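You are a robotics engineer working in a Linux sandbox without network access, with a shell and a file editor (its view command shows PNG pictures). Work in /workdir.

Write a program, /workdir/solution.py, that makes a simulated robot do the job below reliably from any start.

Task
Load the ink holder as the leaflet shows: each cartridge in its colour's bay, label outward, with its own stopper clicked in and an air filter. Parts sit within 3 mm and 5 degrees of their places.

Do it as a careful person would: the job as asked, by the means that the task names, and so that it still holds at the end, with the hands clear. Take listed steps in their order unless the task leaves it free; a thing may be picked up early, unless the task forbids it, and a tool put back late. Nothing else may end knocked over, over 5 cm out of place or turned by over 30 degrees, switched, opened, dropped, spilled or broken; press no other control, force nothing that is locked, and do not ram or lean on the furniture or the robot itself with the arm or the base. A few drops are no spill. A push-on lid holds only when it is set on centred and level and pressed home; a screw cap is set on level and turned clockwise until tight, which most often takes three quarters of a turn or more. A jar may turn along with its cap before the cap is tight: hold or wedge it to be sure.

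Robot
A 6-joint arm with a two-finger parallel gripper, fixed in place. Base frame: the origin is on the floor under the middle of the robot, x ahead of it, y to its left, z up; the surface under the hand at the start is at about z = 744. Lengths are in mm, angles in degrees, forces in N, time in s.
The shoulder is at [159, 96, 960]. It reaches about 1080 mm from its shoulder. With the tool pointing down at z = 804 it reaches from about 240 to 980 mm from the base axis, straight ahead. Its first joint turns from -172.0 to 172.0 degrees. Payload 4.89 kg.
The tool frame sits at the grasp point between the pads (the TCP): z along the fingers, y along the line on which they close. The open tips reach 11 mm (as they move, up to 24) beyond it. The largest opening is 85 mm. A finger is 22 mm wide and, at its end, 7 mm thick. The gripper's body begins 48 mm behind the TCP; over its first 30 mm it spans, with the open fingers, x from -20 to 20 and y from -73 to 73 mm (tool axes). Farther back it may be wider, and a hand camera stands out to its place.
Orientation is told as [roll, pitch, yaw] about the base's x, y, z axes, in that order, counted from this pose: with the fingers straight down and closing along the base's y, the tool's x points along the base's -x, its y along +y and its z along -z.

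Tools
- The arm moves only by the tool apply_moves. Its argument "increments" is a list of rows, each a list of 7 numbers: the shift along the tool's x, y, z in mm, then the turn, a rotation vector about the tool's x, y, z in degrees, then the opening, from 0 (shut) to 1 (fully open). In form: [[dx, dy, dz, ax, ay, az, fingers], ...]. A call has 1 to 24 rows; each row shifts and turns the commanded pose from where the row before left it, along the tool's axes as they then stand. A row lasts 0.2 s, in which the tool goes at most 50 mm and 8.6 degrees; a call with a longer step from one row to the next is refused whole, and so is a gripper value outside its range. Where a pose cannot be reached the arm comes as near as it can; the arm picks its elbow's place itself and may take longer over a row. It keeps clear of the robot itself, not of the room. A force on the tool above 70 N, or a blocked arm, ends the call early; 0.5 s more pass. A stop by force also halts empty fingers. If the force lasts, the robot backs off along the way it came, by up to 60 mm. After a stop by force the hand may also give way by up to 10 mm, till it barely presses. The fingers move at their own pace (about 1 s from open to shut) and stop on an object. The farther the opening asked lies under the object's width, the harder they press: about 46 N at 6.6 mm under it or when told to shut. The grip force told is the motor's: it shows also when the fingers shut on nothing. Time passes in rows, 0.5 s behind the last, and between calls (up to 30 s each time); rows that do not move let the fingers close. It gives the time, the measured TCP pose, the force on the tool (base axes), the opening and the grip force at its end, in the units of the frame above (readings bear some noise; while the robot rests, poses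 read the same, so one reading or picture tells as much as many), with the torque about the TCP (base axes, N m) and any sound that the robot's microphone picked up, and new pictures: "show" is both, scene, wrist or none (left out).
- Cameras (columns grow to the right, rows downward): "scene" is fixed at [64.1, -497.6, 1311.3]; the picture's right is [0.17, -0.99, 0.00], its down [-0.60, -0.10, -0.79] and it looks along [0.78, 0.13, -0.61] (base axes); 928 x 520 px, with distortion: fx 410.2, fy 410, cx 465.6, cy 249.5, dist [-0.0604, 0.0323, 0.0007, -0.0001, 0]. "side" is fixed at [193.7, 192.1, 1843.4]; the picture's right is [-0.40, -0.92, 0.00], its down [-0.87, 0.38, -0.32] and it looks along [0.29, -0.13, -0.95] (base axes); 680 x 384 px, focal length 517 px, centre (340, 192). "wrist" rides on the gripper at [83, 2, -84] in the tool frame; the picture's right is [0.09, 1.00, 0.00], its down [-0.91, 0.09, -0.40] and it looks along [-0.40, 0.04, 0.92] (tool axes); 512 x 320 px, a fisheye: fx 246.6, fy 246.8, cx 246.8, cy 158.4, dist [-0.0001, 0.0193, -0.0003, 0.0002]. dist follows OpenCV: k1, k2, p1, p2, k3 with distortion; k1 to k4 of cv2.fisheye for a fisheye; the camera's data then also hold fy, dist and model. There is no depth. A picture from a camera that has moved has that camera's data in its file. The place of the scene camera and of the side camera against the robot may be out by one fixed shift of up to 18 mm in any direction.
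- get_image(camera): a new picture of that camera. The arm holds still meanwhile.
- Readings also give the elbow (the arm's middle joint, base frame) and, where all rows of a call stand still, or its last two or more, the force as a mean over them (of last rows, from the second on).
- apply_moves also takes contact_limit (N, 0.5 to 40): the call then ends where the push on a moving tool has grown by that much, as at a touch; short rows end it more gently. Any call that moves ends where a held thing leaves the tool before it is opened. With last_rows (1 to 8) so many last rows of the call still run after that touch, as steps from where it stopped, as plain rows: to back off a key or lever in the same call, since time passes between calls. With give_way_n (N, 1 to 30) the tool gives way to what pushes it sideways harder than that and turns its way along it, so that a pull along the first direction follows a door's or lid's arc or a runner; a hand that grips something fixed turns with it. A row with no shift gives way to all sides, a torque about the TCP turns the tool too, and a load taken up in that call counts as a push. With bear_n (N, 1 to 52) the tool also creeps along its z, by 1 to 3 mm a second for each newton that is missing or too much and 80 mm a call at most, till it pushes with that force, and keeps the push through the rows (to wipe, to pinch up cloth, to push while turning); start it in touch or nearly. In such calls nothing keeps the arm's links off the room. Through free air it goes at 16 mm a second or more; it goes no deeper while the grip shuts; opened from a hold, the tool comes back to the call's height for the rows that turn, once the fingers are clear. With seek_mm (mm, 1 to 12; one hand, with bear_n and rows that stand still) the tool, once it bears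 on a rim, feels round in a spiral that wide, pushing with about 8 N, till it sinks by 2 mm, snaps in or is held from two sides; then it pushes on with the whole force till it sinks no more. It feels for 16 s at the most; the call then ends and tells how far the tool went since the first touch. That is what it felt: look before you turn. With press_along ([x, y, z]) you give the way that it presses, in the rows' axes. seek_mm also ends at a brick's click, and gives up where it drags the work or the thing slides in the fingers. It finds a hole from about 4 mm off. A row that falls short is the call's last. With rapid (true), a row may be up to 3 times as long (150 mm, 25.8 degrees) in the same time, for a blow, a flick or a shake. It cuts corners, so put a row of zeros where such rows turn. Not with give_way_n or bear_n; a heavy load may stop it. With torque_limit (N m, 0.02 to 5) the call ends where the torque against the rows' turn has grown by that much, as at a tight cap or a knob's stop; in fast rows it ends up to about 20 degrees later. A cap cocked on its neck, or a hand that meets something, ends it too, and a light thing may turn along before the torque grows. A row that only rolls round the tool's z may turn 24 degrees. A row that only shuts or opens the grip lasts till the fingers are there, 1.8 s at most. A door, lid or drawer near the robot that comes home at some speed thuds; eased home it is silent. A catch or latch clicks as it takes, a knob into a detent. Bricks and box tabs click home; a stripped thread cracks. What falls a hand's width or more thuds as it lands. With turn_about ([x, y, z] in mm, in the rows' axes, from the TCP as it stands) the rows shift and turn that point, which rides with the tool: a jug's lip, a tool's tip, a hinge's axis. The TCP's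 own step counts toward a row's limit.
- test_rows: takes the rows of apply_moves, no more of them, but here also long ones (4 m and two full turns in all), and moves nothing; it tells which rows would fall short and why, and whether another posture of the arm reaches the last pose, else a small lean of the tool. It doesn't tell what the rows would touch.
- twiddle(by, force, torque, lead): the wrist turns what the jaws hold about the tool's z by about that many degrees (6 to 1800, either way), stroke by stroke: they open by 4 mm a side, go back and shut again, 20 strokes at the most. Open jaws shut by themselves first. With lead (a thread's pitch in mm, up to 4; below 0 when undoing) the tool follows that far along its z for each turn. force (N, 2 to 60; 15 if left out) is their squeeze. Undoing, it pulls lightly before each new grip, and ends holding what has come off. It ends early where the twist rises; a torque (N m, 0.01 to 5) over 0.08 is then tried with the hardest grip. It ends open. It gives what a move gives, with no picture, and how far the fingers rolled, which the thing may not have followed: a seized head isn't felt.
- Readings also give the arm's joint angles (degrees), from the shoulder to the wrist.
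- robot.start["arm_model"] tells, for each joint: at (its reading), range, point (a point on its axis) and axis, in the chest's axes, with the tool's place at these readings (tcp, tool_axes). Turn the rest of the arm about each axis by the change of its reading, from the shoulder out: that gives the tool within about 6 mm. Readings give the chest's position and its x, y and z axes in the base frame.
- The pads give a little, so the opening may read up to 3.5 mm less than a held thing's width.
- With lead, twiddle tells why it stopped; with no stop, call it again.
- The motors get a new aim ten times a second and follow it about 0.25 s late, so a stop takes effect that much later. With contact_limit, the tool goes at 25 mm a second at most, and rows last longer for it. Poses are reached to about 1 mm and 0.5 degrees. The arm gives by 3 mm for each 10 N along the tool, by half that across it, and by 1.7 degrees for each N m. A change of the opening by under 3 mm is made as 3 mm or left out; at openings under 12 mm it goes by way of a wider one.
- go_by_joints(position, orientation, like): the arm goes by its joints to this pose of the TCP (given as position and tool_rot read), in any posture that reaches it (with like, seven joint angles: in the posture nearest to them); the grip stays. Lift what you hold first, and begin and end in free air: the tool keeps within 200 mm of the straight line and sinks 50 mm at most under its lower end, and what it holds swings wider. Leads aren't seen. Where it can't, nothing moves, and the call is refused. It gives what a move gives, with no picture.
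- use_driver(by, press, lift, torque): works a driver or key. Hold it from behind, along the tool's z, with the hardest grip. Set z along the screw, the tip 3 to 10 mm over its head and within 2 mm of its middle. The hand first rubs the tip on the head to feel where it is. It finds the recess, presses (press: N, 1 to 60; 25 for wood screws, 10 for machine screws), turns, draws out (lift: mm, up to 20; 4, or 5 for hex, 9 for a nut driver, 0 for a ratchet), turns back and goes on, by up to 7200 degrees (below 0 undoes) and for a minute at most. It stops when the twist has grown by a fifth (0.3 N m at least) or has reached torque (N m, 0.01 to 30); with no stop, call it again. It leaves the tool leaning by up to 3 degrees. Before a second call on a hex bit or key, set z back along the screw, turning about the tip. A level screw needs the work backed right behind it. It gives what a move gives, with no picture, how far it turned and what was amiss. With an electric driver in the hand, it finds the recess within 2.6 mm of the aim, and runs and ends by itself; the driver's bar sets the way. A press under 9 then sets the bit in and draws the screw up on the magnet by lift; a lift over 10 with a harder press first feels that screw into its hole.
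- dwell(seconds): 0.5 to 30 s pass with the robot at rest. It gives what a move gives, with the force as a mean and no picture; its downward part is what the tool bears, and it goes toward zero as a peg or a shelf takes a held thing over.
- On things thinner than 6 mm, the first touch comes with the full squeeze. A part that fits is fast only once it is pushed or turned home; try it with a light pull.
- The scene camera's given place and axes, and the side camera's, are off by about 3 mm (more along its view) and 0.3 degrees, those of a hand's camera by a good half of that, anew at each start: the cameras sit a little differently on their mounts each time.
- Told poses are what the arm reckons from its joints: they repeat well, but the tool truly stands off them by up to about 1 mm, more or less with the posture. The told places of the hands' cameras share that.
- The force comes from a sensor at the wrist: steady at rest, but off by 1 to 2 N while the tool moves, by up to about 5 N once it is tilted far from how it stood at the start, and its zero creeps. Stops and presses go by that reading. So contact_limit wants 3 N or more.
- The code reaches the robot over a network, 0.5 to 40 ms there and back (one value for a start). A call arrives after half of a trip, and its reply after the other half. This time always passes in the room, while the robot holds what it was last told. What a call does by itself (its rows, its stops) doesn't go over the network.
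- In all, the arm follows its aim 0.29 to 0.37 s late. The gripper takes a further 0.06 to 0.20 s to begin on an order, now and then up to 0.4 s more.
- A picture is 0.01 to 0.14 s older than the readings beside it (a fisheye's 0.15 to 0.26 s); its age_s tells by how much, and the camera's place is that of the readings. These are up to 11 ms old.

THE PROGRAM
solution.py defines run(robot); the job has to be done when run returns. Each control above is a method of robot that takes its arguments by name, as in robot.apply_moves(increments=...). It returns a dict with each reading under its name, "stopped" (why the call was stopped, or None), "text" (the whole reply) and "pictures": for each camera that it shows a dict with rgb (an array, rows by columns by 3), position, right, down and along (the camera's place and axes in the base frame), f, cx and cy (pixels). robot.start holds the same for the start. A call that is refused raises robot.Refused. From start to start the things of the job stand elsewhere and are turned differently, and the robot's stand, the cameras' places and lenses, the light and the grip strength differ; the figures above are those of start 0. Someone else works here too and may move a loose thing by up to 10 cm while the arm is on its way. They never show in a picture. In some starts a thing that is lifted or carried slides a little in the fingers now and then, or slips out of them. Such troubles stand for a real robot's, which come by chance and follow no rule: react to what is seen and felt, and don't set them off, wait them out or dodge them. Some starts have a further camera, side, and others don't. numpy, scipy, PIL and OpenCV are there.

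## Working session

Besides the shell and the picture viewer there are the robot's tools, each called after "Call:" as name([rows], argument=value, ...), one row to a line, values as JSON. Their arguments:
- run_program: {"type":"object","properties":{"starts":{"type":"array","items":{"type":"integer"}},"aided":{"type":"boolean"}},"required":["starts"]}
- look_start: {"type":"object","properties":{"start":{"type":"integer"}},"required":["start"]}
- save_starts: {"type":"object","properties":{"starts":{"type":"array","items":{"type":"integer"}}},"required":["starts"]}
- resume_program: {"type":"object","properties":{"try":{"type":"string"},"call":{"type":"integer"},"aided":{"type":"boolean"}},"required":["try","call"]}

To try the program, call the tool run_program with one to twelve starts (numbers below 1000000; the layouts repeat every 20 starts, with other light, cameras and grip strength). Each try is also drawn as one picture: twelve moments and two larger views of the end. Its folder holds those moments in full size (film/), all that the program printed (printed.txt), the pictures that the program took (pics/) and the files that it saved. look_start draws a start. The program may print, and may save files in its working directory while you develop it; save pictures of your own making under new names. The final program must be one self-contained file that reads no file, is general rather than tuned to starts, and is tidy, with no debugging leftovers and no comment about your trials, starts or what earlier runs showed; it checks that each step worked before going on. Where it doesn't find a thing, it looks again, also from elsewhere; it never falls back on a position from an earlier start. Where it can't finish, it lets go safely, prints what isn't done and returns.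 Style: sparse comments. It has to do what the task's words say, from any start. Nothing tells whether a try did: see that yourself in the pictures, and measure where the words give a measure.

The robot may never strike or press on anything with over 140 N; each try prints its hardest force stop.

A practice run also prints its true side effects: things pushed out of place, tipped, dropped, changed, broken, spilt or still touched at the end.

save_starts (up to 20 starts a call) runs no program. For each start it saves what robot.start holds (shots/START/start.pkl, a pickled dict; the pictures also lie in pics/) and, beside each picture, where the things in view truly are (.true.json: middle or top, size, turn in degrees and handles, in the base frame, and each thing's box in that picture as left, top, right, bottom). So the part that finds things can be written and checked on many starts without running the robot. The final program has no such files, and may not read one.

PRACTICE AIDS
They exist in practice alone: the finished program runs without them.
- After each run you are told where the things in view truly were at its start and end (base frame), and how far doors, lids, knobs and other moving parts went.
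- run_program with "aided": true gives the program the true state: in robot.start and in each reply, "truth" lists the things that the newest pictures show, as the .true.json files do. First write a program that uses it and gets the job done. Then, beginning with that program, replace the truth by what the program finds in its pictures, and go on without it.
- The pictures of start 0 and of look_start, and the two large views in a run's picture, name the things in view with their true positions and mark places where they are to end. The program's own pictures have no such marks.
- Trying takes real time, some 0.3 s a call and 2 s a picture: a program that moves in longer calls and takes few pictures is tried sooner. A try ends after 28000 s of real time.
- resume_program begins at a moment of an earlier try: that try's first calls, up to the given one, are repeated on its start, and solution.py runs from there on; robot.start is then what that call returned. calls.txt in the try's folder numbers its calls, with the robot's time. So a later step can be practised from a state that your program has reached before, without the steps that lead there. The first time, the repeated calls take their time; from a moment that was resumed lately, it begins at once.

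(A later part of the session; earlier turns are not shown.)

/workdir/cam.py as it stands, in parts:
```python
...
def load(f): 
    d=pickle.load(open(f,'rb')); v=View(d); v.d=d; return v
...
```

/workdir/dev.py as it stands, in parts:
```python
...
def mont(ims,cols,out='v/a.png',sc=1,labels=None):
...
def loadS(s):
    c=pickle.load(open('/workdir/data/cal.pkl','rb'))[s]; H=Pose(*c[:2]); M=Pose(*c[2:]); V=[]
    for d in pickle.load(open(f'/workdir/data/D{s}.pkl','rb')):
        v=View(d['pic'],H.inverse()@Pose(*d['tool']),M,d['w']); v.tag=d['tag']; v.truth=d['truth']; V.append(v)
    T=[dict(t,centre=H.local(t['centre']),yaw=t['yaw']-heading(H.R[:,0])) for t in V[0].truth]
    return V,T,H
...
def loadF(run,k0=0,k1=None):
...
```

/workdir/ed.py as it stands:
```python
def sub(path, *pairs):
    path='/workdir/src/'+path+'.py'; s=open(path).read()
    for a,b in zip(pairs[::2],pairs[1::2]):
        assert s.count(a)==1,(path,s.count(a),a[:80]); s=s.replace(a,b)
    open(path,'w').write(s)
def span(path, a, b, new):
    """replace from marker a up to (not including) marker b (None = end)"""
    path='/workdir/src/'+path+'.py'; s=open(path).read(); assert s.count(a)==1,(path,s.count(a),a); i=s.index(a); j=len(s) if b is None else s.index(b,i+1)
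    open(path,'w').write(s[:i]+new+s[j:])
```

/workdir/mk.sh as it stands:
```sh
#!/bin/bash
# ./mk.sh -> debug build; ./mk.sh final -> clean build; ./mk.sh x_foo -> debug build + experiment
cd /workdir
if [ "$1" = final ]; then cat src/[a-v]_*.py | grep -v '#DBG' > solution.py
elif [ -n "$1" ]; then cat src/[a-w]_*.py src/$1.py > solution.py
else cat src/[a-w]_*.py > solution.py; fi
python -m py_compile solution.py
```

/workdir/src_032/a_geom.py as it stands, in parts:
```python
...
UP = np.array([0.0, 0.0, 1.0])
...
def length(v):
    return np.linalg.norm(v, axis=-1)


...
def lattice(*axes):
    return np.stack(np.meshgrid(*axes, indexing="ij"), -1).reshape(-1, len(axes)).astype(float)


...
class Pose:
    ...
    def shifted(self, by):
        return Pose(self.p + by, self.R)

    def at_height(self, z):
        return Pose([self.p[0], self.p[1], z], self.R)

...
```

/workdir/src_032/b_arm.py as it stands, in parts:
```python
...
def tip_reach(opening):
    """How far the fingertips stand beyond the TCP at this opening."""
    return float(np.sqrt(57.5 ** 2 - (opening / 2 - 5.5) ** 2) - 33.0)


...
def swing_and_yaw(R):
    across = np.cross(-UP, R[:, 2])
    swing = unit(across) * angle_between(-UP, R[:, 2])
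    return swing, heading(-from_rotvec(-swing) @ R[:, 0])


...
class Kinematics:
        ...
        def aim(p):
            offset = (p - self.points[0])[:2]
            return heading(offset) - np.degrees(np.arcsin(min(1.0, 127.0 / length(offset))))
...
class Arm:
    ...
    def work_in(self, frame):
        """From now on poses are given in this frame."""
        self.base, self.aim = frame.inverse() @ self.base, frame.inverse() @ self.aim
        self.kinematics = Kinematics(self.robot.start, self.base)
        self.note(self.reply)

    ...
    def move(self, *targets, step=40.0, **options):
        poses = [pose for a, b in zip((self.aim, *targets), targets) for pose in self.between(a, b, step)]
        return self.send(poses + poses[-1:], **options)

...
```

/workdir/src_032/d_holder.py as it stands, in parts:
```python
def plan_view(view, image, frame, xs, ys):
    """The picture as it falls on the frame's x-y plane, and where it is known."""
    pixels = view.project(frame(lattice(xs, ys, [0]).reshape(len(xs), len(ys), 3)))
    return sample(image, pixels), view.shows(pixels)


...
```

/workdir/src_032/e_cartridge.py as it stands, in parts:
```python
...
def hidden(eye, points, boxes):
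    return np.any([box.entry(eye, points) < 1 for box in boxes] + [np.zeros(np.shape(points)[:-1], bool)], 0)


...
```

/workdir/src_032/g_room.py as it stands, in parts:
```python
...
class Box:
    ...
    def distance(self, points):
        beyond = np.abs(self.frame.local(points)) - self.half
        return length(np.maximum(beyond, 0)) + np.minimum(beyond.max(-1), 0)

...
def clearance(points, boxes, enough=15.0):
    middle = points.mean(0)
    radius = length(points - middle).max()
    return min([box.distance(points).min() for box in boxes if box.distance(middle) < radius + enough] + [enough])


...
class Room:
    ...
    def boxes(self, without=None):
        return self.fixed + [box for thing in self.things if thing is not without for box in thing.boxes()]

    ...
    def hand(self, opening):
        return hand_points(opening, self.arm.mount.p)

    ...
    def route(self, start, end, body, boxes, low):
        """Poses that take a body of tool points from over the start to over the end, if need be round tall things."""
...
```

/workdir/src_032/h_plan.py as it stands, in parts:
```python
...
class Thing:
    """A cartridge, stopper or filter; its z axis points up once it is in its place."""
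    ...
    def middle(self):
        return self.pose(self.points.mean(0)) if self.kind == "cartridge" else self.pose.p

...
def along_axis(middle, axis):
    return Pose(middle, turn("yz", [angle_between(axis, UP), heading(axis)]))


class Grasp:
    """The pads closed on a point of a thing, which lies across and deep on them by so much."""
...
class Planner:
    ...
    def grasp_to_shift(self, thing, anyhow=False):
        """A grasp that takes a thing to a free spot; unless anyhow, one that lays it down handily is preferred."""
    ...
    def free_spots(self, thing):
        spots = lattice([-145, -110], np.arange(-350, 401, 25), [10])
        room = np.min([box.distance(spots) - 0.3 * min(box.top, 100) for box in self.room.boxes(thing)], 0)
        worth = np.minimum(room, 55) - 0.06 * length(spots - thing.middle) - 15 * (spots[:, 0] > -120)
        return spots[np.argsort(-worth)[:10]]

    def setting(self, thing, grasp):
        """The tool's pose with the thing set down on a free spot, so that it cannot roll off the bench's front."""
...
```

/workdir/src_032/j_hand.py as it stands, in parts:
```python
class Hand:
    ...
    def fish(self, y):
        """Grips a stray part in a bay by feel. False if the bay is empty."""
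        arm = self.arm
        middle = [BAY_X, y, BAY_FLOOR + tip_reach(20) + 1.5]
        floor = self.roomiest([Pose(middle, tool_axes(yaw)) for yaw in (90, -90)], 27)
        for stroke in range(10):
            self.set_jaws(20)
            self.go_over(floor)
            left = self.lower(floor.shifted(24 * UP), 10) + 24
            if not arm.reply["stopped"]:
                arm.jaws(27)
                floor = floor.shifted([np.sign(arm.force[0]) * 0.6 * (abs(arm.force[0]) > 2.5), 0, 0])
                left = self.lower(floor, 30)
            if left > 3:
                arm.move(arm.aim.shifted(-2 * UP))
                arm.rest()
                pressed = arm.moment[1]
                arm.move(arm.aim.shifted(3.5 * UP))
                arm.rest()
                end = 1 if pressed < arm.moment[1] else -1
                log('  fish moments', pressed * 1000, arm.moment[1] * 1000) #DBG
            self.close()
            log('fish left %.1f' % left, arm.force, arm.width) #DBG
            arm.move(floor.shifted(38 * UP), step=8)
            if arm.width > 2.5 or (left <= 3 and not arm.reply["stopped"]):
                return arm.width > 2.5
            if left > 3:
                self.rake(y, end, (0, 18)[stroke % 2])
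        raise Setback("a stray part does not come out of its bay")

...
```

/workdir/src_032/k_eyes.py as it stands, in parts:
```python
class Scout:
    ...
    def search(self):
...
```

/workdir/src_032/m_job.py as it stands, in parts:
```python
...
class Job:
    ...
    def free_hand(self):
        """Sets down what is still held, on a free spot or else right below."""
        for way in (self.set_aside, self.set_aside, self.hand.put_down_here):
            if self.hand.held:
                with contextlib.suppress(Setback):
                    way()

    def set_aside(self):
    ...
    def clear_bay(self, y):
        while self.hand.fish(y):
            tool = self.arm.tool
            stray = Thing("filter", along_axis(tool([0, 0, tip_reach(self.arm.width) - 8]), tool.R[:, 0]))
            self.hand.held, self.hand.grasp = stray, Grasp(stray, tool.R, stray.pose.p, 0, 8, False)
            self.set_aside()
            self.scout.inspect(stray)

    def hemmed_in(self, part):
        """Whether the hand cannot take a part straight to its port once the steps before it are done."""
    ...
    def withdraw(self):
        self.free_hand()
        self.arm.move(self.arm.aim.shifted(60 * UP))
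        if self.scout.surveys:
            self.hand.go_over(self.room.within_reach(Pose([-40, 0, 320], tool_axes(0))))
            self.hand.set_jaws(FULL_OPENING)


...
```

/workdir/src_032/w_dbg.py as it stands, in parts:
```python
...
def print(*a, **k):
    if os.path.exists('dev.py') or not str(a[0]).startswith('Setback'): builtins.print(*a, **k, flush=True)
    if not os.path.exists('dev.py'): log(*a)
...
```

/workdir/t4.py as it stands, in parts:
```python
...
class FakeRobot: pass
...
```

View /workdir/runs/032_start473/film.png

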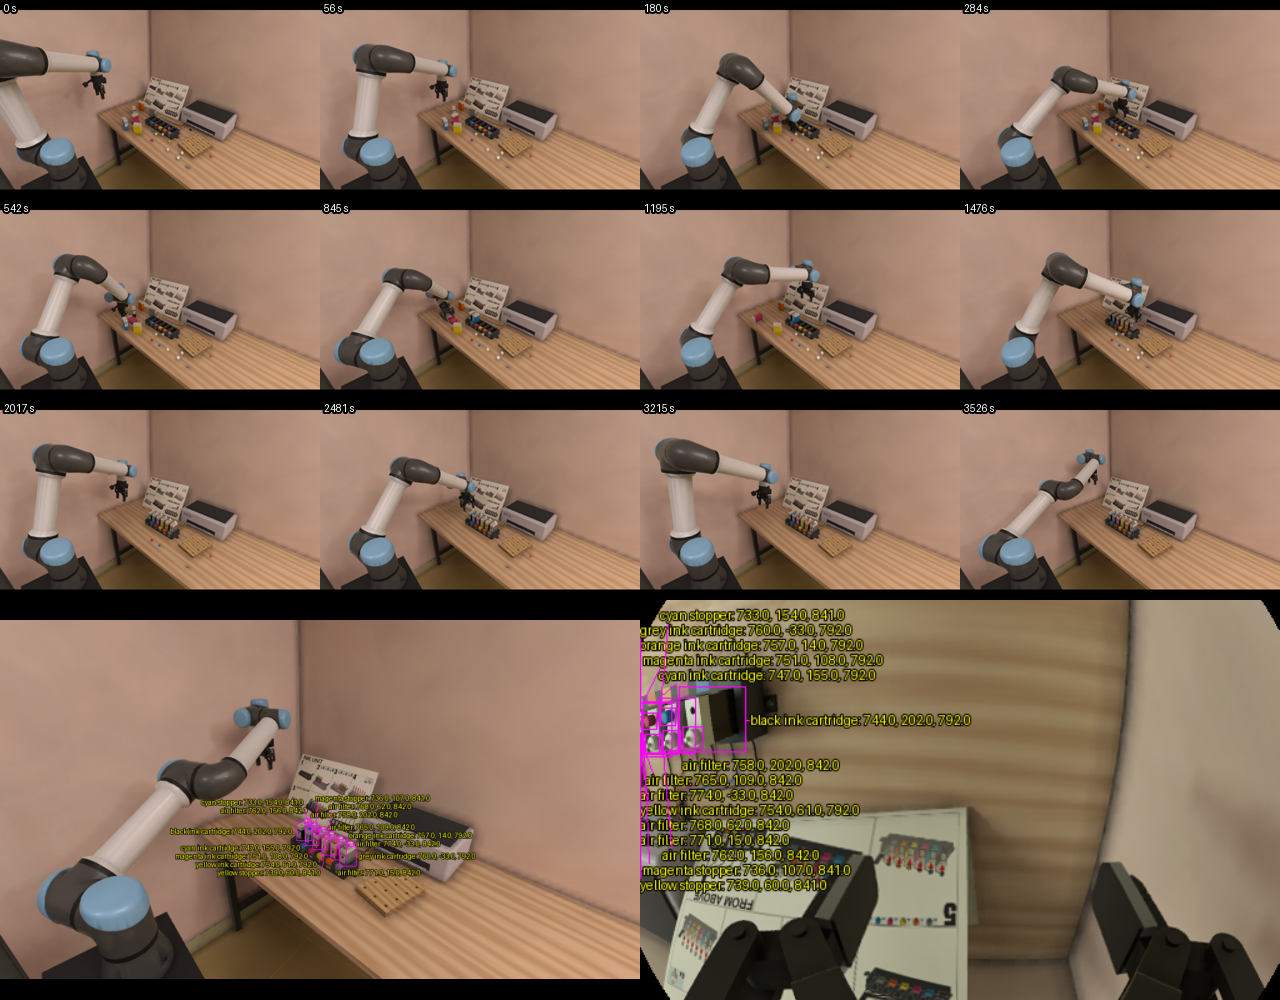

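```bash
cd /workdir && export OMP_NUM_THREADS=1 && cat > q.py <<'E'
from dev import *
import os
V=loadF('032_start473')
T={int(l.split()[0]):float(l.split()[1]) for l in open('runs/032_start473/calls.txt')}
groups=[];cur=[]
for k,v in enumerate(V):
    v.k=k; v.n=int(os.path.basename(v.file).split('_')[0])
    if abs(v.tool.p[2]-230)<2.5: cur.append(v)
    else:
        if len(cur)>10: groups.append(cur)
        cur=[]
if len(cur)>10: groups.append(cur)
print([(g[0].k,g[-1].k,g[0].n) for g in groups])
xs,ys=np.arange(-290,230,1.4),np.arange(-420,560,1.4)
ims=[]
for g in groups[:8]:
    best=np.full((len(xs),len(ys)),1e9); out=np.zeros((len(xs),len(ys),3))
    P=lattice(xs,ys,[8]).reshape(len(xs),len(ys),3)
    for v in g:
        im,sh=plan_view(v,v.rgb.astype(np.float32),Pose(8*UP),xs,ys); d=np.where(sh,length(P-v.pose.p),1e9); m=d<best; out[m]=im[m]; best[m]=d[m]
    ims.append(out[::-1,::-1]*1.3)
mont(ims[:6],2,labels=[g[0].k for g in groups])
E
python q.py
```

```text
[(7, 27, 22), (46, 66, 326), (81, 101, 452), (113, 133, 572), (176, 196, 990), (200, 220, 1067), (224, 244, 1146), (252, 272, 1234), (276, 296, 1312), (300, 320, 1388), (325, 345, 1441), (350, 412, 1494)]
```

View /workdir/v/a.png

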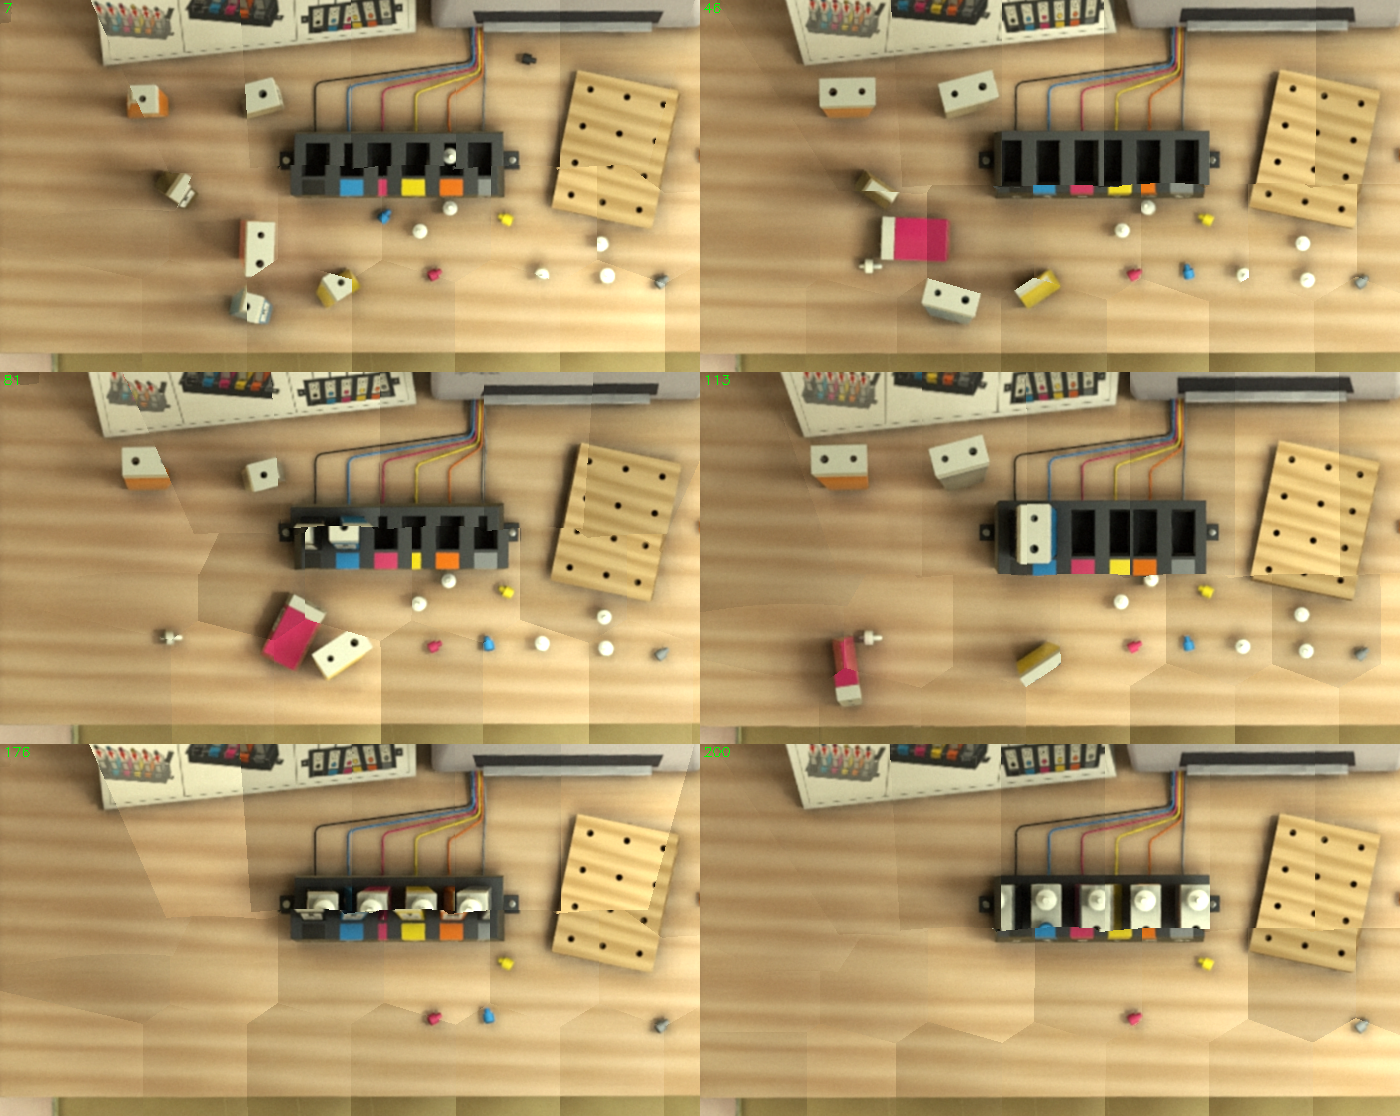

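```bash
cd /workdir && export OMP_NUM_THREADS=1 && cat > q.py <<'E'
from dev import *
import os
V=loadF('032_start473',28,46)
T={int(l.split()[0]):float(l.split()[1]) for l in open('runs/032_start473/calls.txt')}
L=[]
for k,v in enumerate(V):
    n=int(os.path.basename(v.file).split('_')[0]); L.append(f'{28+k} c{n} {T.get(n)}'); print(L[-1],v.tool.p.round(),round(swing_and_yaw(v.tool.R)[1]))
mont([v.rgb*1.3 for v in V],4,sc=.7,labels=L)
E
python q.py
```

```text
28 c76 181.4 [ 19. 401. 168.] -90
29 c78 188.9 [-95. 427. 168.] 0
30 c81 195.6 [ 79. 330. 169.] 135
31 c86 206.7 [-58.  27.  98.] 0
32 c88 210.6 [-8. 12. 98.] 45
33 c109 274.0 [ 32. -61. 122.] 0
34 c112 282.2 [ 66. -93.  92.] 45
35 c115 286.3 [ 164. -174.   98.] 0
36 c119 292.3 [ 103. -175.   67.] 90
37 c138 322.2 [ 65. 122. 125.] 0
38 c141 328.9 [64. 75. 75.] 0
39 c144 334.4 [64. 28. 75.] 0
40 c146 338.0 [ 65. -19.  75.] 0
41 c148 341.8 [ 65. -66.  75.] 0
42 c150 346.2 [  65. -113.   75.] 0
43 c304 630.1 [-131.  329.  100.] 0
44 c307 634.9 [-91. 358.  69.] -45
45 c310 641.0 [-97. 298.  69.] 45
```

View /workdir/v/a.png

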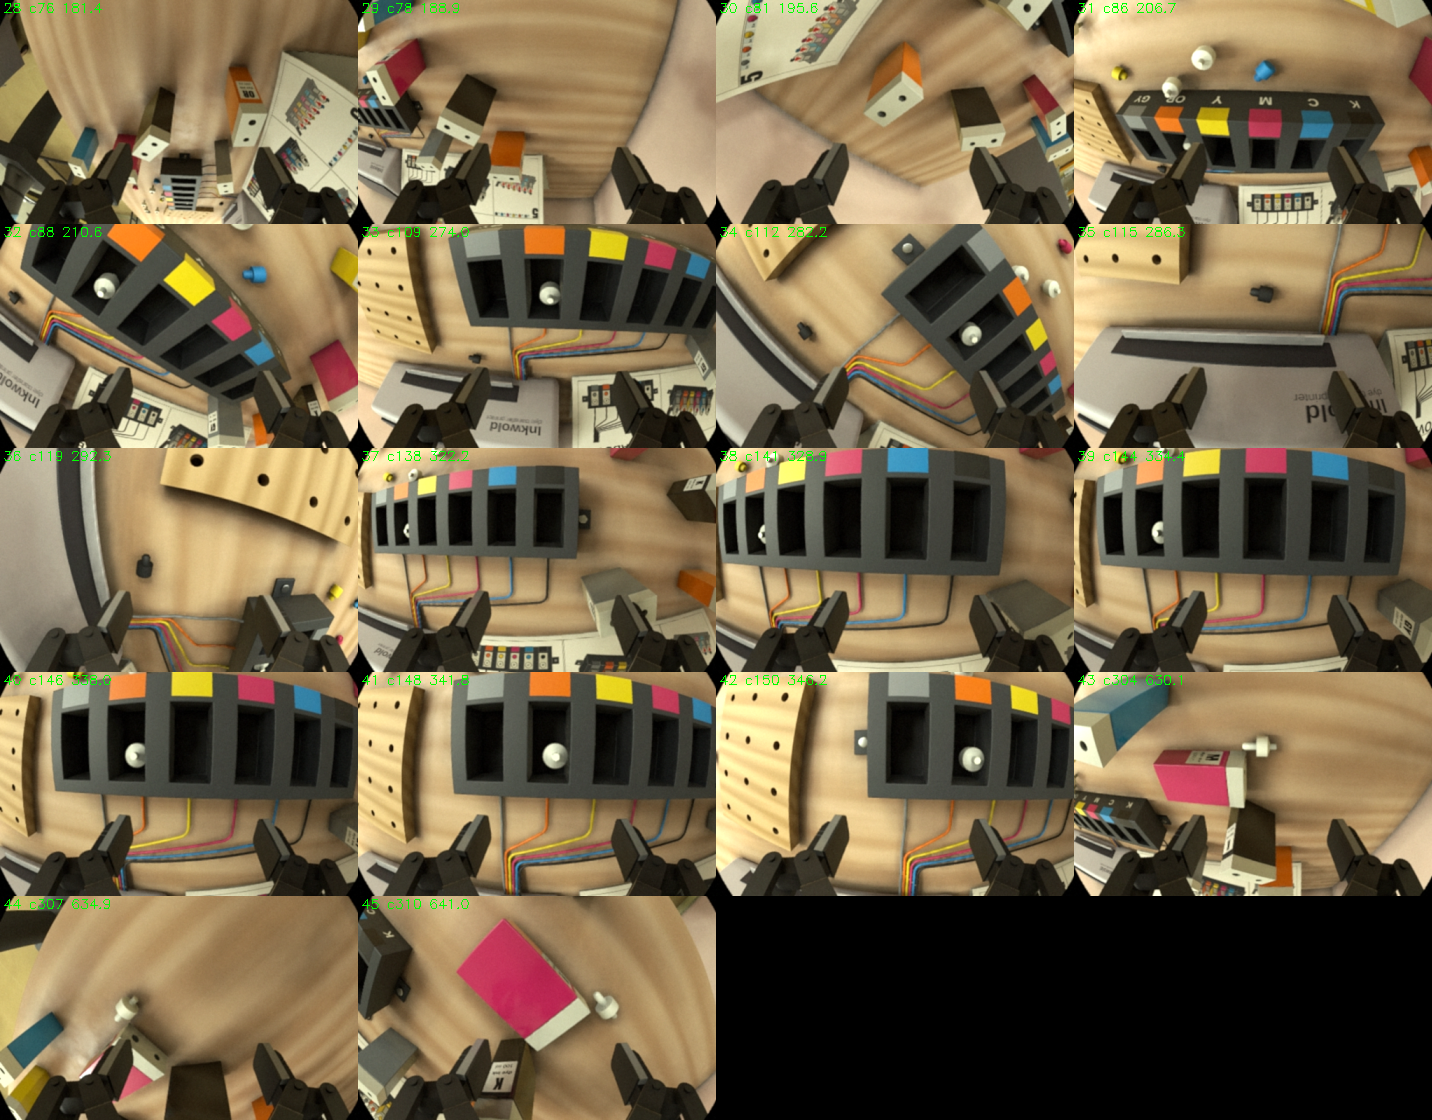

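```bash
cd /workdir && sed -n '119,138p;284,304p' runs/032_start473/calls.txt | awk '{printf "%s:%s  ",$1,$2}'; cat > solution.py <<'E'
def run(robot):
    s=robot.start
    print(s["position"],s["gripper_width"])
    r=robot.apply_moves(increments=[[0,0,0,0,0,0,0]],show="both")
    print(r["position"],r["gripper_width"])
E
```

```text
119:292.3  120:293.4  121:295.3  122:296.4  123:297.5  124:299.8  125:303.7  126:305.2  127:307.2  128:308.3  129:309.4  130:310.4  131:311.5  132:313.0  133:314.5  134:315.6  135:316.7  136:318.6  137:320.5  138:322.2  284:594.2  285:595.3  286:597.8  287:598.9  288:601.5  289:602.5  290:605.1  291:606.1  292:608.7  293:609.8  294:612.3  295:613.4  296:615.7  297:616.8  298:619.3  299:620.4  300:622.9  301:624.0  302:626.5  303:627.6  304:630.1  
```

```bash
cd /workdir && cat runs/032_start473/pics/304_wrist.json | head -c 600; echo; sed -n '72,284p' runs/032_start473/calls.txt | awk 'NR>1{ if($1%10==0) printf "\n%s@%d: ",$1,$2; printf "%.1f ",$2-p}{p=$2}'
```

```text
{"position": [493.7, 391.7, 884.7], "right": [-0.0572, 0.9968, -0.0567], "down": [0.7322, 0.0806, 0.6764], "along": [0.6787, -0.0028, -0.7344], "f": 257.5, "cx": 258.6, "cy": 157.0, "fy": 257.8, "dist": [-0.025, 0.0213, -0.0054, -0.001], "model": "fisheye", "age_s": 0.18}
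3.3 2.3 1.5 1.7 1.9 5.6 2.1 
80@193: 2.5 2.1 1.7 1.6 2.8 2.1 2.9 1.1 2.8 1.1 
90@212: 1.1 10.8 1.1 4.2 1.5 1.1 4.5 4.3 2.5 2.3 
100@246: 1.7 1.7 1.3 5.6 5.5 5.5 2.4 1.3 1.4 2.5 
110@279: 5.2 1.0 2.0 1.1 1.1 1.9 1.1 1.9 1.1 1.9 
120@293: 1.1 1.9 1.1 1.1 2.3 3.9 1.5 2.0 1.1 1.1 
130@310: 1.0 1.1 1.5 1.5 1.1 1.1 1.9 1.9 1.7 1.1 
140@324: 1.1 4.5 1.1 2.3 2.1 1.7 1.9 1.5 2.3 1.7 
150@346: 2.7 1.1 1.1 1.0 1.1 1.5 1.7 6.1 1.0 1.1 
160@364: 2.1 1.9 1.7 1.1 1.1 4.4 1.1 2.3 2.1 1.9 
170@383: 2.0 1.5 2.3 1.5 2.5 1.1 1.1 1.1 1.1 1.7 
180@399: 1.5 1.5 1.5 1.1 1.9 1.9 1.7 1.1 1.1 4.5 
190@416: 1.1 2.3 2.1 1.9 1.9 1.5 2.3 1.5 2.4 1.1 
200@434: 1.1 1.1 1.1 1.9 1.5 1.5 1.5 1.1 2.1 1.9 
210@449: 1.7 1.1 1.1 3.0 1.1 2.3 1.9 1.9 1.9 1.5 
220@468: 2.3 1.9 2.2 1.1 1.1 1.1 1.1 1.7 1.7 1.5 
230@482: 1.5 1.1 2.1 1.9 1.7 1.1 1.1 3.3 1.1 2.3 
240@500: 1.9 1.1 1.9 1.9 1.5 2.3 1.5 3.1 1.1 1.1 
250@517: 1.1 1.1 1.5 1.7 1.3 1.7 5.6 5.5 3.9 2.6 
260@543: 1.5 1.6 2.4 1.9 1.1 2.7 1.1 1.1 4.3 1.3 
270@562: 1.1 1.8 2.3 4.1 1.5 2.3 1.7 4.3 1.5 1.7 
280@584: 1.5 1.9 1.1 2.3 4.1 
```

```bash
cd /workdir && python - <<'E'
import cv2,numpy as np
ims=[cv2.imread(f'runs/032_start473/film/{n}') for n in ('03_284s.png','04_542s.png')]
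print(ims[0].shape); h,w=ims[0].shape[:2]
cv2.imwrite('v/a.png',np.hstack([cv2.resize(i[int(.3*h):int(.85*h),int(.28*w):int(.7*w)],(700,515),interpolation=cv2.INTER_CUBIC) for i in ims]))
E
```

```text
(400, 640, 3)
```

View /workdir/v/a.png

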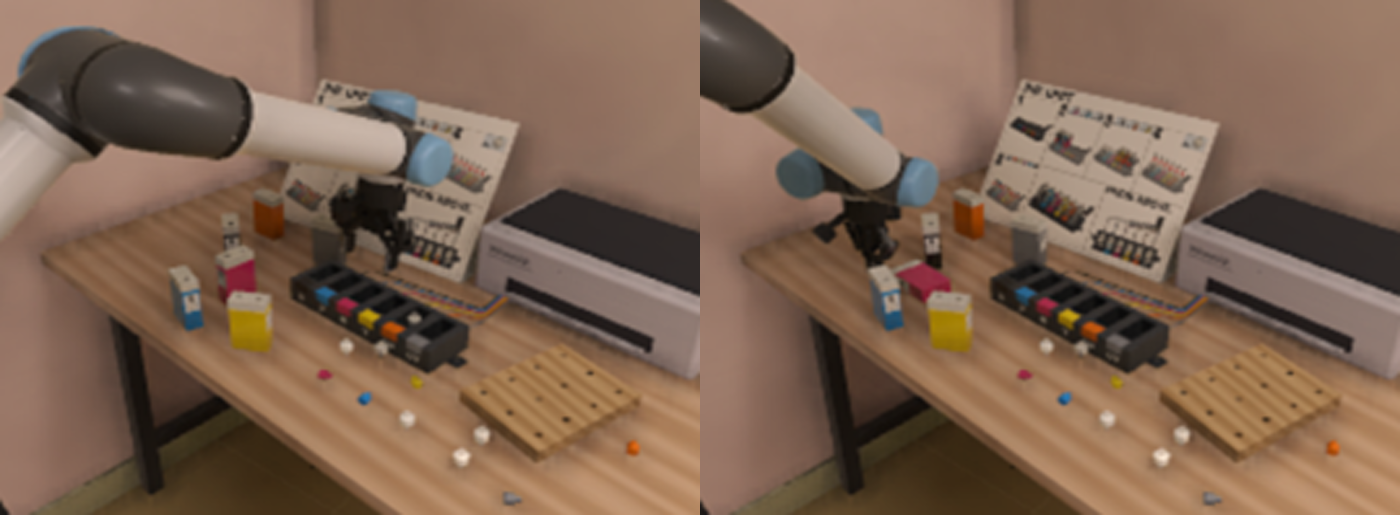

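Call:
resume_program(try="032_start473", call=256, aided=true)

```text
start 473: the program ran to its end; ended at 531 s after 1 calls; force stops 0; side effects: ink black stopper on the floor; ink filter1 is still touched; picture: runs/033_start473/film.png
truly, at the start (base frame, mm): black ink cartridge middle [690.0, 393.0, 780.0], turned -31.0 degrees; air filter middle [689.0, 10.0, 748.0], turned 63.0 degrees; cyan ink cartridge middle [529.0, 278.0, 780.0], turned -11.0 degrees; air filter middle [766.0, 20.0, 760.0], turned -160.0 degrees; magenta ink cartridge middle [627.0, 286.0, 780.0], turned -88.0 degrees; air filter middle [606.0, -217.0, 748.0], turned 102.0 degrees; yellow ink cartridge middle [566.0, 158.0, 780.0], turned 38.0 degrees; air filter middle [607.0, -125.0, 748.0], turned 4.0 degrees; orange ink cartridge middle [803.0, 441.0, 780.0], turned -175.0 degrees; air filter middle [655.0, -207.0, 748.0], turned -179.0 degrees; grey ink cartridge middle [818.0, 280.0, 780.0], turned 19.0 degrees; air filter middle [655.0, 48.0, 748.0], turned -1.0 degrees; black stopper middle [904.0, -88.0, 740.0], turned 81.0 degrees; cyan stopper middle [673.0, 99.0, 740.0], turned 144.0 degrees; magenta stopper middle [596.0, 24.0, 740.0], turned 123.0 degrees; yellow stopper middle [680.0, -69.0, 740.0], turned -113.0 degrees
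truly, at the end (base frame, mm): black ink cartridge middle [690.0, 393.0, 780.0], turned -31.0 degrees; air filter middle [689.0, 10.0, 748.0], turned 63.0 degrees; cyan ink cartridge middle [529.0, 278.0, 780.0], turned -11.0 degrees; air filter middle [665.0, 140.0, 785.0], turned -98.0 degrees; magenta ink cartridge middle [627.0, 286.0, 780.0], turned -88.0 degrees; air filter middle [606.0, -217.0, 748.0], turned 102.0 degrees; yellow ink cartridge middle [566.0, 158.0, 780.0], turned 38.0 degrees; air filter middle [607.0, -125.0, 748.0], turned 4.0 degrees; orange ink cartridge middle [803.0, 441.0, 780.0], turned -175.0 degrees; air filter middle [655.0, -207.0, 748.0], turned -179.0 degrees; grey ink cartridge middle [818.0, 280.0, 780.0], turned 19.0 degrees; air filter middle [655.0, 48.0, 748.0], turned -1.0 degrees; black stopper middle [888.0, 435.0, 2.0], turned 164.0 degrees; cyan stopper middle [605.0, -50.0, 740.0], turned -111.0 degrees; magenta stopper middle [596.0, 24.0, 740.0], turned 123.0 degrees; yellow stopper middle [680.0, -69.0, 740.0], turned -113.0 degrees
[658.7, 138.5, 814.2] 10.3
[658.7, 138.4, 814.2] 10.3
```

```bash
cd /workdir && export OMP_NUM_THREADS=1 && grep -n "def hidden" -A4 src/*.py && cat > e1.py <<'E'
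from ed import *
sub('j_hand','''"""Grips a stray part in a bay by feel. False if the bay is empty."""''',
'''"""Grips a stray part in a bay by feel. Gives how far it may hang below the fingers; None for an empty bay."""''',
'''                return arm.width > 2.5
''','''                return max(left, 0) if arm.width > 2.5 else None
''')
sub('m_job','''        while self.hand.fish(y):
            tool = self.arm.tool
            stray = Thing("filter", along_axis(tool([0, 0, tip_reach(self.arm.width) - 8]), tool.R[:, 0]))
            self.hand.held, self.hand.grasp = stray, Grasp(stray, tool.R, stray.pose.p, 0, 8, False)
''','''        while (overhang := self.hand.fish(y)) is not None:
            tool, deep = self.arm.tool, 8 - overhang
            stray = Thing("filter", along_axis(tool([0, 0, tip_reach(self.arm.width) - deep]), tool.R[:, 0]))
            self.hand.held, self.hand.grasp = stray, Grasp(stray, tool.R, stray.pose.p, 0, deep, False)
''','''        self.arm.move(self.arm.aim.shifted(60 * UP))
''','''        with contextlib.suppress(Setback):
            self.arm.move(self.arm.aim.at_height(max(self.arm.aim.p[2], min(self.arm.aim.p[2] + 60, 230))))
''')
sub('h_plan','''        spots = lattice([-145, -110], np.arange(-350, 401, 25), [10])
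        room = np.min([box.distance(spots) - 0.3 * min(box.top, 100) for box in self.room.boxes(thing)], 0)
        worth = np.minimum(room, 55) - 0.06 * length(spots - thing.middle) - 15 * (spots[:, 0] > -120)
        return spots[np.argsort(-worth)[:10]]
''','''        spots, boxes = lattice([-145, -110], np.arange(-425, 401, 25), [10]), self.room.boxes(thing)
        room = np.min([box.distance(spots) - 0.3 * min(box.top, 100) for box in boxes], 0)
        behind_tall = hidden(np.r_[thing.middle[:2], 80], spots + 70 * UP, boxes)
        worth = np.minimum(room, 55) - 0.08 * length(spots - thing.middle) - 15 * (spots[:, 0] > -120)
        return spots[np.argsort(15 * behind_tall - worth)[:14]]
''')
E
python e1.py && cat > t12.py <<'E'
from t4 import *
for s in map(int,sys.argv[1:]):
    r=FakeRobot(); r.start=pickle.load(open(f'shots/{s}/start.pkl','rb')); job=Job(r)
    c=pickle.load(open('data/cal.pkl','rb'))[s]; job.arm.work_in(Pose(*c[:2])); job.arm.mount=Pose(*c[2:])
    V,T,H=loadS(s); S=[v for v in V if v.tag=='survey']
    def sv(): job.scout.surveys+=1; return S
    job.scout.survey=sv; job.scout.side_views=lambda t:[]; job.scout.search(); P=job.planner; room=job.room; out=[]
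    for t in [t for t in room.things if t.kind!='cartridge']:
        if not job.hemmed_in(t): continue
        g=P.grasp_to_shift(t)
        if g is None: out.append('%s(%d,%d)X'%(t.kind[0],*t.pose.p[:2])); continue
        e=P.setting(t,g); R=room.route(g.tool,e,np.r_[room.hand(g.width),g.in_hand(t.points)],room.boxes(t),True)
        p=t.pose.p; t.pose=e@g.in_hand
        out.append('%s %d>%d z%d c%d'%(t.kind[0],p[1],t.pose.p[1],max(q(g.in_hand.p)[2] for q in R),clearance(t.pose(t.points),room.boxes(t),99)))
    print(s,' | '.join(out))
E
(python t12.py 0 1 2 3 4 5 6 7 8 9 > o1.txt 2>&1 &  python t12.py 10 11 12 13 14 15 16 17 18 19 > o2.txt 2>&1; wait); cat o1.txt o2.txt | tail -30; ./mk.sh
```

```text
src/e_cartridge.py:18:def hidden(eye, points, boxes):
src/e_cartridge.py-19-    return np.any([box.entry(eye, points) < 1 for box in boxes] + [np.zeros(np.shape(points)[:-1], bool)], 0)
src/e_cartridge.py-20-
src/e_cartridge.py-21-
src/e_cartridge.py-22-def overlooked(view, xs, ys, z, boxes=(), slope=1.0):
   0 fits f70 s67 f66 s65 s64 f62 f62 s61 s60 f60 s57 f53 s36 s33 s33 f32 s30 s29 f29 s29
   0 search [('c', 'cyan', 148, 476, 95, 0), ('c', 'magenta', -36, 405, 95, 0), ('c', 'yellow', 69, 323, 95, 0), ('c', 'grey', -146, 314, 95, 0), ('c', 'orange', 89, 178, 95, 0), ('c', 'black', -207, 102, 95, 0), ('f', None, -85, 1, 18, 0), ('s', 'magenta', 164, -66, 8, 165), ('f', None, 144, -309, 18, 15), ('s', 'yellow', 101, 11, 10, 54), ('s', 'orange', -130, -274, 8, 90), ('f', None, 79, -167, 18, 0), ('f', None, -212, -110, 18, 0), ('s', 'black', -118, -350, 8, 90), ('s', 'cyan', 113, -420, 8, 90), ('f', None, -84, -411, 18, 0), ('s', 'grey', 18, -120, 19, 90), ('f', None, 67, -90, 11, 90)]
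   0 board [ -49.  -268.9   21.5] -49.48 0.82 leaflet [224. 176.   4.]
   0 fits f69 f65 f65 s65 s65 s64 f64 f64 f63 s63 s62 s60 s58 f58 s54 s34 s34 f34 s33 s32
   0 search [('c', 'yellow', -85, 347, 95, 0), ('c', 'cyan', -3, 239, 95, 0), ('c', 'black', 110, 423, 95, 0), ('c', 'magenta', -111, 241, 95, 0), ('c', 'grey', 159, 178, 95, 0), ('c', 'orange', 84, 358, 95, 0), ('f', None, 141, -177, 18, 0), ('f', None, -160, -12, 18, 0), ('f', None, -160, -191, 18, 0), ('s', 'grey', -108, -4, 8, 90), ('s', 'cyan', 55, -183, 8, 90), ('s', 'magenta', 2, -68, 22, 80), ('f', None, 64, -7, 18, 0), ('f', None, -121, -84, 18, 0), ('s', 'black', 84, -381, 8, 90), ('s', 'orange', 40, -412, 8, 90), ('f', None, 119, 58, 13, 123), ('s', 'yellow', 109, -27, 8, 90)]
   0 board [  19.9 -302.4   21.5] -11.68 0.93 leaflet [164. 192.   4.]
   0 sides [-202.9  208.4   95. ] False
   0 sides [-35.6 312.4  95. ] [ 4.1 11.4 15.3 10.4 11.5  4.9]
   0 fits f76 f73 f71 f71 f71 s66 s64 s64 s63 s62 s61 f51 s42 s38 s35 s34 s34 s34 s32 s30
   0 search [('c', 'magenta', -106, 209, 95, 0), ('c', None, -203, 208, 95, 0), ('c', 'yellow', -174, 86, 95, 0), ('c', 'black', -36, 312, 95, 0), ('c', 'orange', 81, 353, 95, 0), ('c', 'grey', 85, 191, 95, 0), ('f', None, -92, -30, 18, 0), ('f', None, -110, -285, 18, 0), ('f', None, -62, -70, 18, 0), ('f', None, -152, -199, 18, 0), ('f', None, -158, -291, 18, 0), ('s', 'cyan', -74, 22, 8, 90), ('s', 'grey', -165, -365, 8, 90), ('s', 'orange', 9, -428, 8, 90), ('s', 'yellow', -77, -151, 9, 68), ('s', 'magenta', -154, -47, 8, 90), ('s', 'black', 148, -179, 8, 90), ('f', None, 17, -66, 29, 168)]
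   0 board [ -23.3 -294.1   21.5] -15.59 0.95 leaflet [192. 280.   4.]
   0 sides [-30.7 414.4  95. ] False
   0 sides [-43.4 323.6  95. ] False
   0 fits f79 f75 f74 f73 f73 s69 f67 s67 s62 s61 s60 s50 s38 s35 s34 s31 s31 s31 s30 s29
   0 search [('c', 'orange', 84, 200, 95, 0), ('c', 'grey', 15, 221, 95, 0), ('c', None, -31, 414, 95, 0), ('c', 'magenta', -203, -15, 95, 0), ('c', 'black', -89, 214, 95, 0), ('c', None, -43, 324, 95, 0), ('f', None, -49, -399, 18, 0), ('f', None, 135, -273, 19, 0), ('f', None, -80, -106, 18, 0), ('f', None, -61, -42, 18, 0), ('f', None, 81, -153, 18, 0), ('s', 'cyan', -39, -161, 8, 90), ('f', None, -138, -133, 18, 0), ('s', 'magenta', -102, -430, 8, 90), ('s', 'black', -163, -264, 8, 90), ('s', 'orange', -114, -40, 8, 90), ('s', 'grey', -140, -73, 8, 90), ('s', 'yellow', 157, -142, 9, 101)]
   0 board [  -3.9 -284.6   21.5] 0.01 0.96 leaflet [206. 196.   4.]
   0 fits f71 f69 f67 s66 s65 s64 f63 f61 s59 f56 s53 s41 s38 s38 s35 s34 s33 f33 f32 s27
   0 search [('c', 'black', -140, 323, 95, 0), ('c', 'yellow', -127, 191, 95, 0), ('c', 'magenta', -199, -5, 95, 0), ('c', 'orange', -117, -32, 95, 0), ('c', 'cyan', 118, 236, 95, 0), ('c', 'grey', 92, 346, 95, 0), ('f', None, -67, -170, 18, 0), ('f', None, -78, -112, 18, 0), ('f', None, 98, -167, 18, 0), ('s', 'magenta', 126, -363, 8, 90), ('s', 'cyan', -59, 79, 8, 90), ('s', 'orange', -159, -357, 8, 90), ('f', None, -147, -209, 18, 0), ('f', None, -137, -112, 18, 0), ('s', 'yellow', -15, -202, 8, 90), ('f', None, 71, -1, 10, 90), ('s', 'grey', 93, -372, 8, 90)]
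   0 board [ -29.9 -291.6   21.5] 2.77 0.94 leaflet [216. 224.   4.]
   0 fits f71 f70 f69 f68 s65 f65 s65 s65 s64 s62 f58 s46 s37 s36 s34 s34 s33 s32 s32 f31
   0 search [('c', 'cyan', 39, 406, 95, 0), ('c', 'yellow', 31, 226, 95, 0), ('c', 'magenta', -147, 131, 95, 0), ('c', 'grey', 139, 156, 95, 0), ('c', 'orange', -163, 263, 95, 0), ('c', 'black', -140, 335, 95, 0), ('f', None, 104, -361, 18, 0), ('f', None, 15, -438, 18, 0), ('f', None, 91, -182, 18, 0), ('f', None, -159, -36, 18, 0), ('s', 'magenta', 113, -277, 8, 90), ('f', None, -227, -382, 18, 16), ('s', None, -179, -82, 9, 82), ('s', 'cyan', -77, -105, 8, 90), ('s', 'orange', -35, -194, 8, 100), ('s', 'black', -146, 14, 8, 90), ('f', None, -199, -321, 11, 90), ('s', 'yellow', -38, -28, 55, 72)]
   0 board [ -23.1 -292.1   21.5] -8.09 0.97 leaflet [202. 212.   4.]
   0 fits f66 s63 f63 f62 f62 s61 f61 f61 f60 s59 s58 s50 s48 s39 s37 s36 s36 s33 s30 s29
   0 search [('c', 'orange', -11, 219, 95, 0), ('c', 'yellow', -151, 147, 95, 0), ('c', 'magenta', -217, 209, 95, 0), ('c', 'cyan', 114, 136, 95, 0), ('c', 'black', 45, 336, 95, 0), ('c', 'grey', 2, 489, 95, 0), ('f', None, 138, -328, 19, 0), ('s', 'orange', -75, -186, 8, 90), ('f', None, 15, -422, 18, 0), ('f', None, 84, 57, 18, 0), ('s', 'cyan', 156, -209, 8, 81), ('f', None, -32, -433, 18, 0), ('f', None, -166, -369, 18, 13), ('f', None, -172, -267, 18, 0), ('s', 'magenta', -150, -183, 8, 90), ('s', 'yellow', -141, -38, 8, 81), ('s', 'grey', -142, -94, 8, 90), ('s', 'black', 167, -85, 8, 90)]
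   0 board [  -3.7 -284.7   21.5] -0.01 0.95 leaflet [218. 252.   4.]
   0 fits f70 f70 f66 s66 s64 s63 s63 f62 s61 s58 f57 f56 s39 s37 s36 s35 s34 s33 s32 s32
   0 search [('c', 'cyan', 112, 214, 95, 0), ('c', 'yellow', -50, 161, 95, 0), ('c', 'grey', -79, 481, 95, 0), ('c', 'orange', 61, 336, 95, 0), ('c', 'magenta', -149, 159, 95, 0), ('c', 'black', -69, 328, 95, 0), ('f', None, 158, -186, 18, 0), ('f', None, -94, -176, 18, 0), ('f', None, 88, -183, 18, 0), ('s', 'magenta', -76, 38, 8, 90), ('s', 'black', -111, -417, 8, 90), ('s', 'orange', 112, -295, 8, 90), ('s', 'yellow', -103, -110, 8, 90), ('f', None, -150, -184, 18, 0), ('s', 'cyan', -156, -302, 8, 90), ('s', 'grey', -40, -394, 8, 90), ('f', None, -141, 64, 18, 0), ('f', None, 107, 32, 10, 90)]
   0 board [   2.9 -300.    21.5] 26.78 0.91 leaflet [214. 198.   4.]
   0 fits s66 s64 s64 f62 s62 f61 f61 s60 f60 f60 f59 s57 s53 s34 s32 s31 s31 s30 s30 s30
   0 search [('c', 'yellow', -151, 159, 95, 0), ('c', 'grey', -141, 278, 95, 0), ('c', 'black', 115, 452, 95, 0), ('c', 'orange', -18, 235, 95, 0), ('c', 'cyan', -11, 369, 95, 0), ('c', 'magenta', 136, 249, 95, 0), ('s', 'magenta', -64, -49, 8, 90), ('s', 'black', -20, -182, 8, 90), ('s', 'orange', -60, -181, 8, 90), ('f', None, -210, -87, 18, 0), ('s', 'yellow', 86, 44, 8, 100), ('f', None, -101, -122, 18, 0), ('f', None, -108, -78, 18, 0), ('s', 'cyan', 129, -218, 8, 90), ('f', None, 80, -455, 18, 0), ('f', None, -199, -202, 18, 0), ('f', None, 102, -173, 18, 0), ('s', 'grey', -125, -323, 8, 90)]
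```

```bash
cd /workdir; cat o1.txt o2.txt | grep -E '^[0-9]+( |$)' | cut -c1-200; sed -n 1,16p src/w_dbg.py
```

```text
0 f(22,74)X | s -131>-375 z53 c59 | s -16>200 z74 c86 | s 61>275 z51 c59 | s -162>-200 z52 c33 | f -58>-75 z168 c32
1 s -167>-175 z61 c52 | s(2,-120)X | s -370>-375 z51 c36 | s -202>-225 z52 c34
2 s -144>-124 z52 c65 | f -191>-225 z98 c49
3 s -322>-350 z51 c39 | f 16>75 z114 c41 | s -93>-24 z82 c43
4 s -328>-350 z51 c36 | s -104>-25 z66 c60
5 s -27>50 z51 c73 | s -162>-175 z51 c29 | s -196>-425 z51 c45 | s 9>-300 z65 c37
6 s 39>-374 z68 c58 | f -60>225 z75 c68 | s 2>24 z65 c39
7 s -380>-100 z51 c67 | s -59>-32 z162 c51 | s -15>50 z65 c60 | s -97>-200 z65 c40 | f -37>300 z68 c70
8 s -183>-400 z53 c56 | s -69>-75 z65 c35
9 s -149>100 z95 c87 | s -24>-250 z65 c37 | s -98>-125 z53 c41 | f -9>175 z67 c57 | s -183>-175 z53 c41 | f -50>350 z78 c78
10 s 16>25 z65 c81 | s -368>-425 z53 c42 | s -92>-50 z51 c38 | s -182>100 z65 c60
11 s -65>200 z66 c71 | s -349>-400 z51 c45 | s -420>-150 z97 c48 | s(18,-120)X | f -90>-75 z68 c49
12 s -3>150 z74 c60 | s -183>-375 z51 c64 | s(1,-68)X | f 57>-125 z71 c25 | s -27>75 z65 c59
13 s 22>-125 z64 c56 | s -178>-425 z51 c38 | f -66>0 z70 c29
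14 s -161>100 z66 c85 | s -142>-200 z53 c40
15 s 79>75 z65 c59 | s -201>-425 z51 c49 | f -1>125 z67 c36 | s -372>-300 z51 c38
16 s -276>-150 z51 c56 | s -104>-100 z51 c41 | s -193>-425 z52 c54 | s -27>-50 z66 c25
17 s -208>-425 z121 c51 | s -93>-100 z51 c46 | s -84>325 z160 c91
18 s 38>-24 z51 c71 | s -295>-375 z51 c41 | s -110>-100 z51 c60
19 s -48>0 z65 c67 | s -181>-399 z59 c65 | s -181>-200 z56 c61 | s 43>75 z65 c60 | s -218>-250 z51 c36


import pickle, time
np.set_printoptions(precision=1, suppress=True, linewidth=250)
DBG = dict(clock=0, views=[], calls=-1, t0=time.time())
import builtins, os
def log(*a, level=1):
    with (open('log.txt', 'a') if not os.path.exists('dev.py') else open('/dev/stdout', 'a')) as f:
        builtins.print(('%4.0f' if level == 1 else '   .%.0f') % DBG['clock'], *[round(float(x), 2) if isinstance(x, float) else x for x in a], file=f)
def print(*a, **k):
    if os.path.exists('dev.py') or not str(a[0]).startswith('Setback'): builtins.print(*a, **k, flush=True)
    if not os.path.exists('dev.py'): log(*a)
def dbg_note(arm, reply):
    if reply.get('clock') != DBG['clock'] or DBG['calls'] < 0: DBG['calls'] += 1
    DBG['clock'] = reply.get('clock', 0)
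    if reply.get('stopped') and 'changed by as much' not in reply['stopped']: log('STOP', reply['stopped'].split(';')[0], arm.base(reply['position']), reply['tool_rot'])
```

```bash
cd /workdir && python - <<'E'
from ed import *
sub('m_job','self.arm.move(self.arm.aim.at_height(max(self.arm.aim.p[2], min(self.arm.aim.p[2] + 60, 230))))','self.arm.move(self.arm.aim.shifted(60 * UP))')
E
./mk.sh final && python lint.py && ./mk.sh
```

```text
unused global []
```

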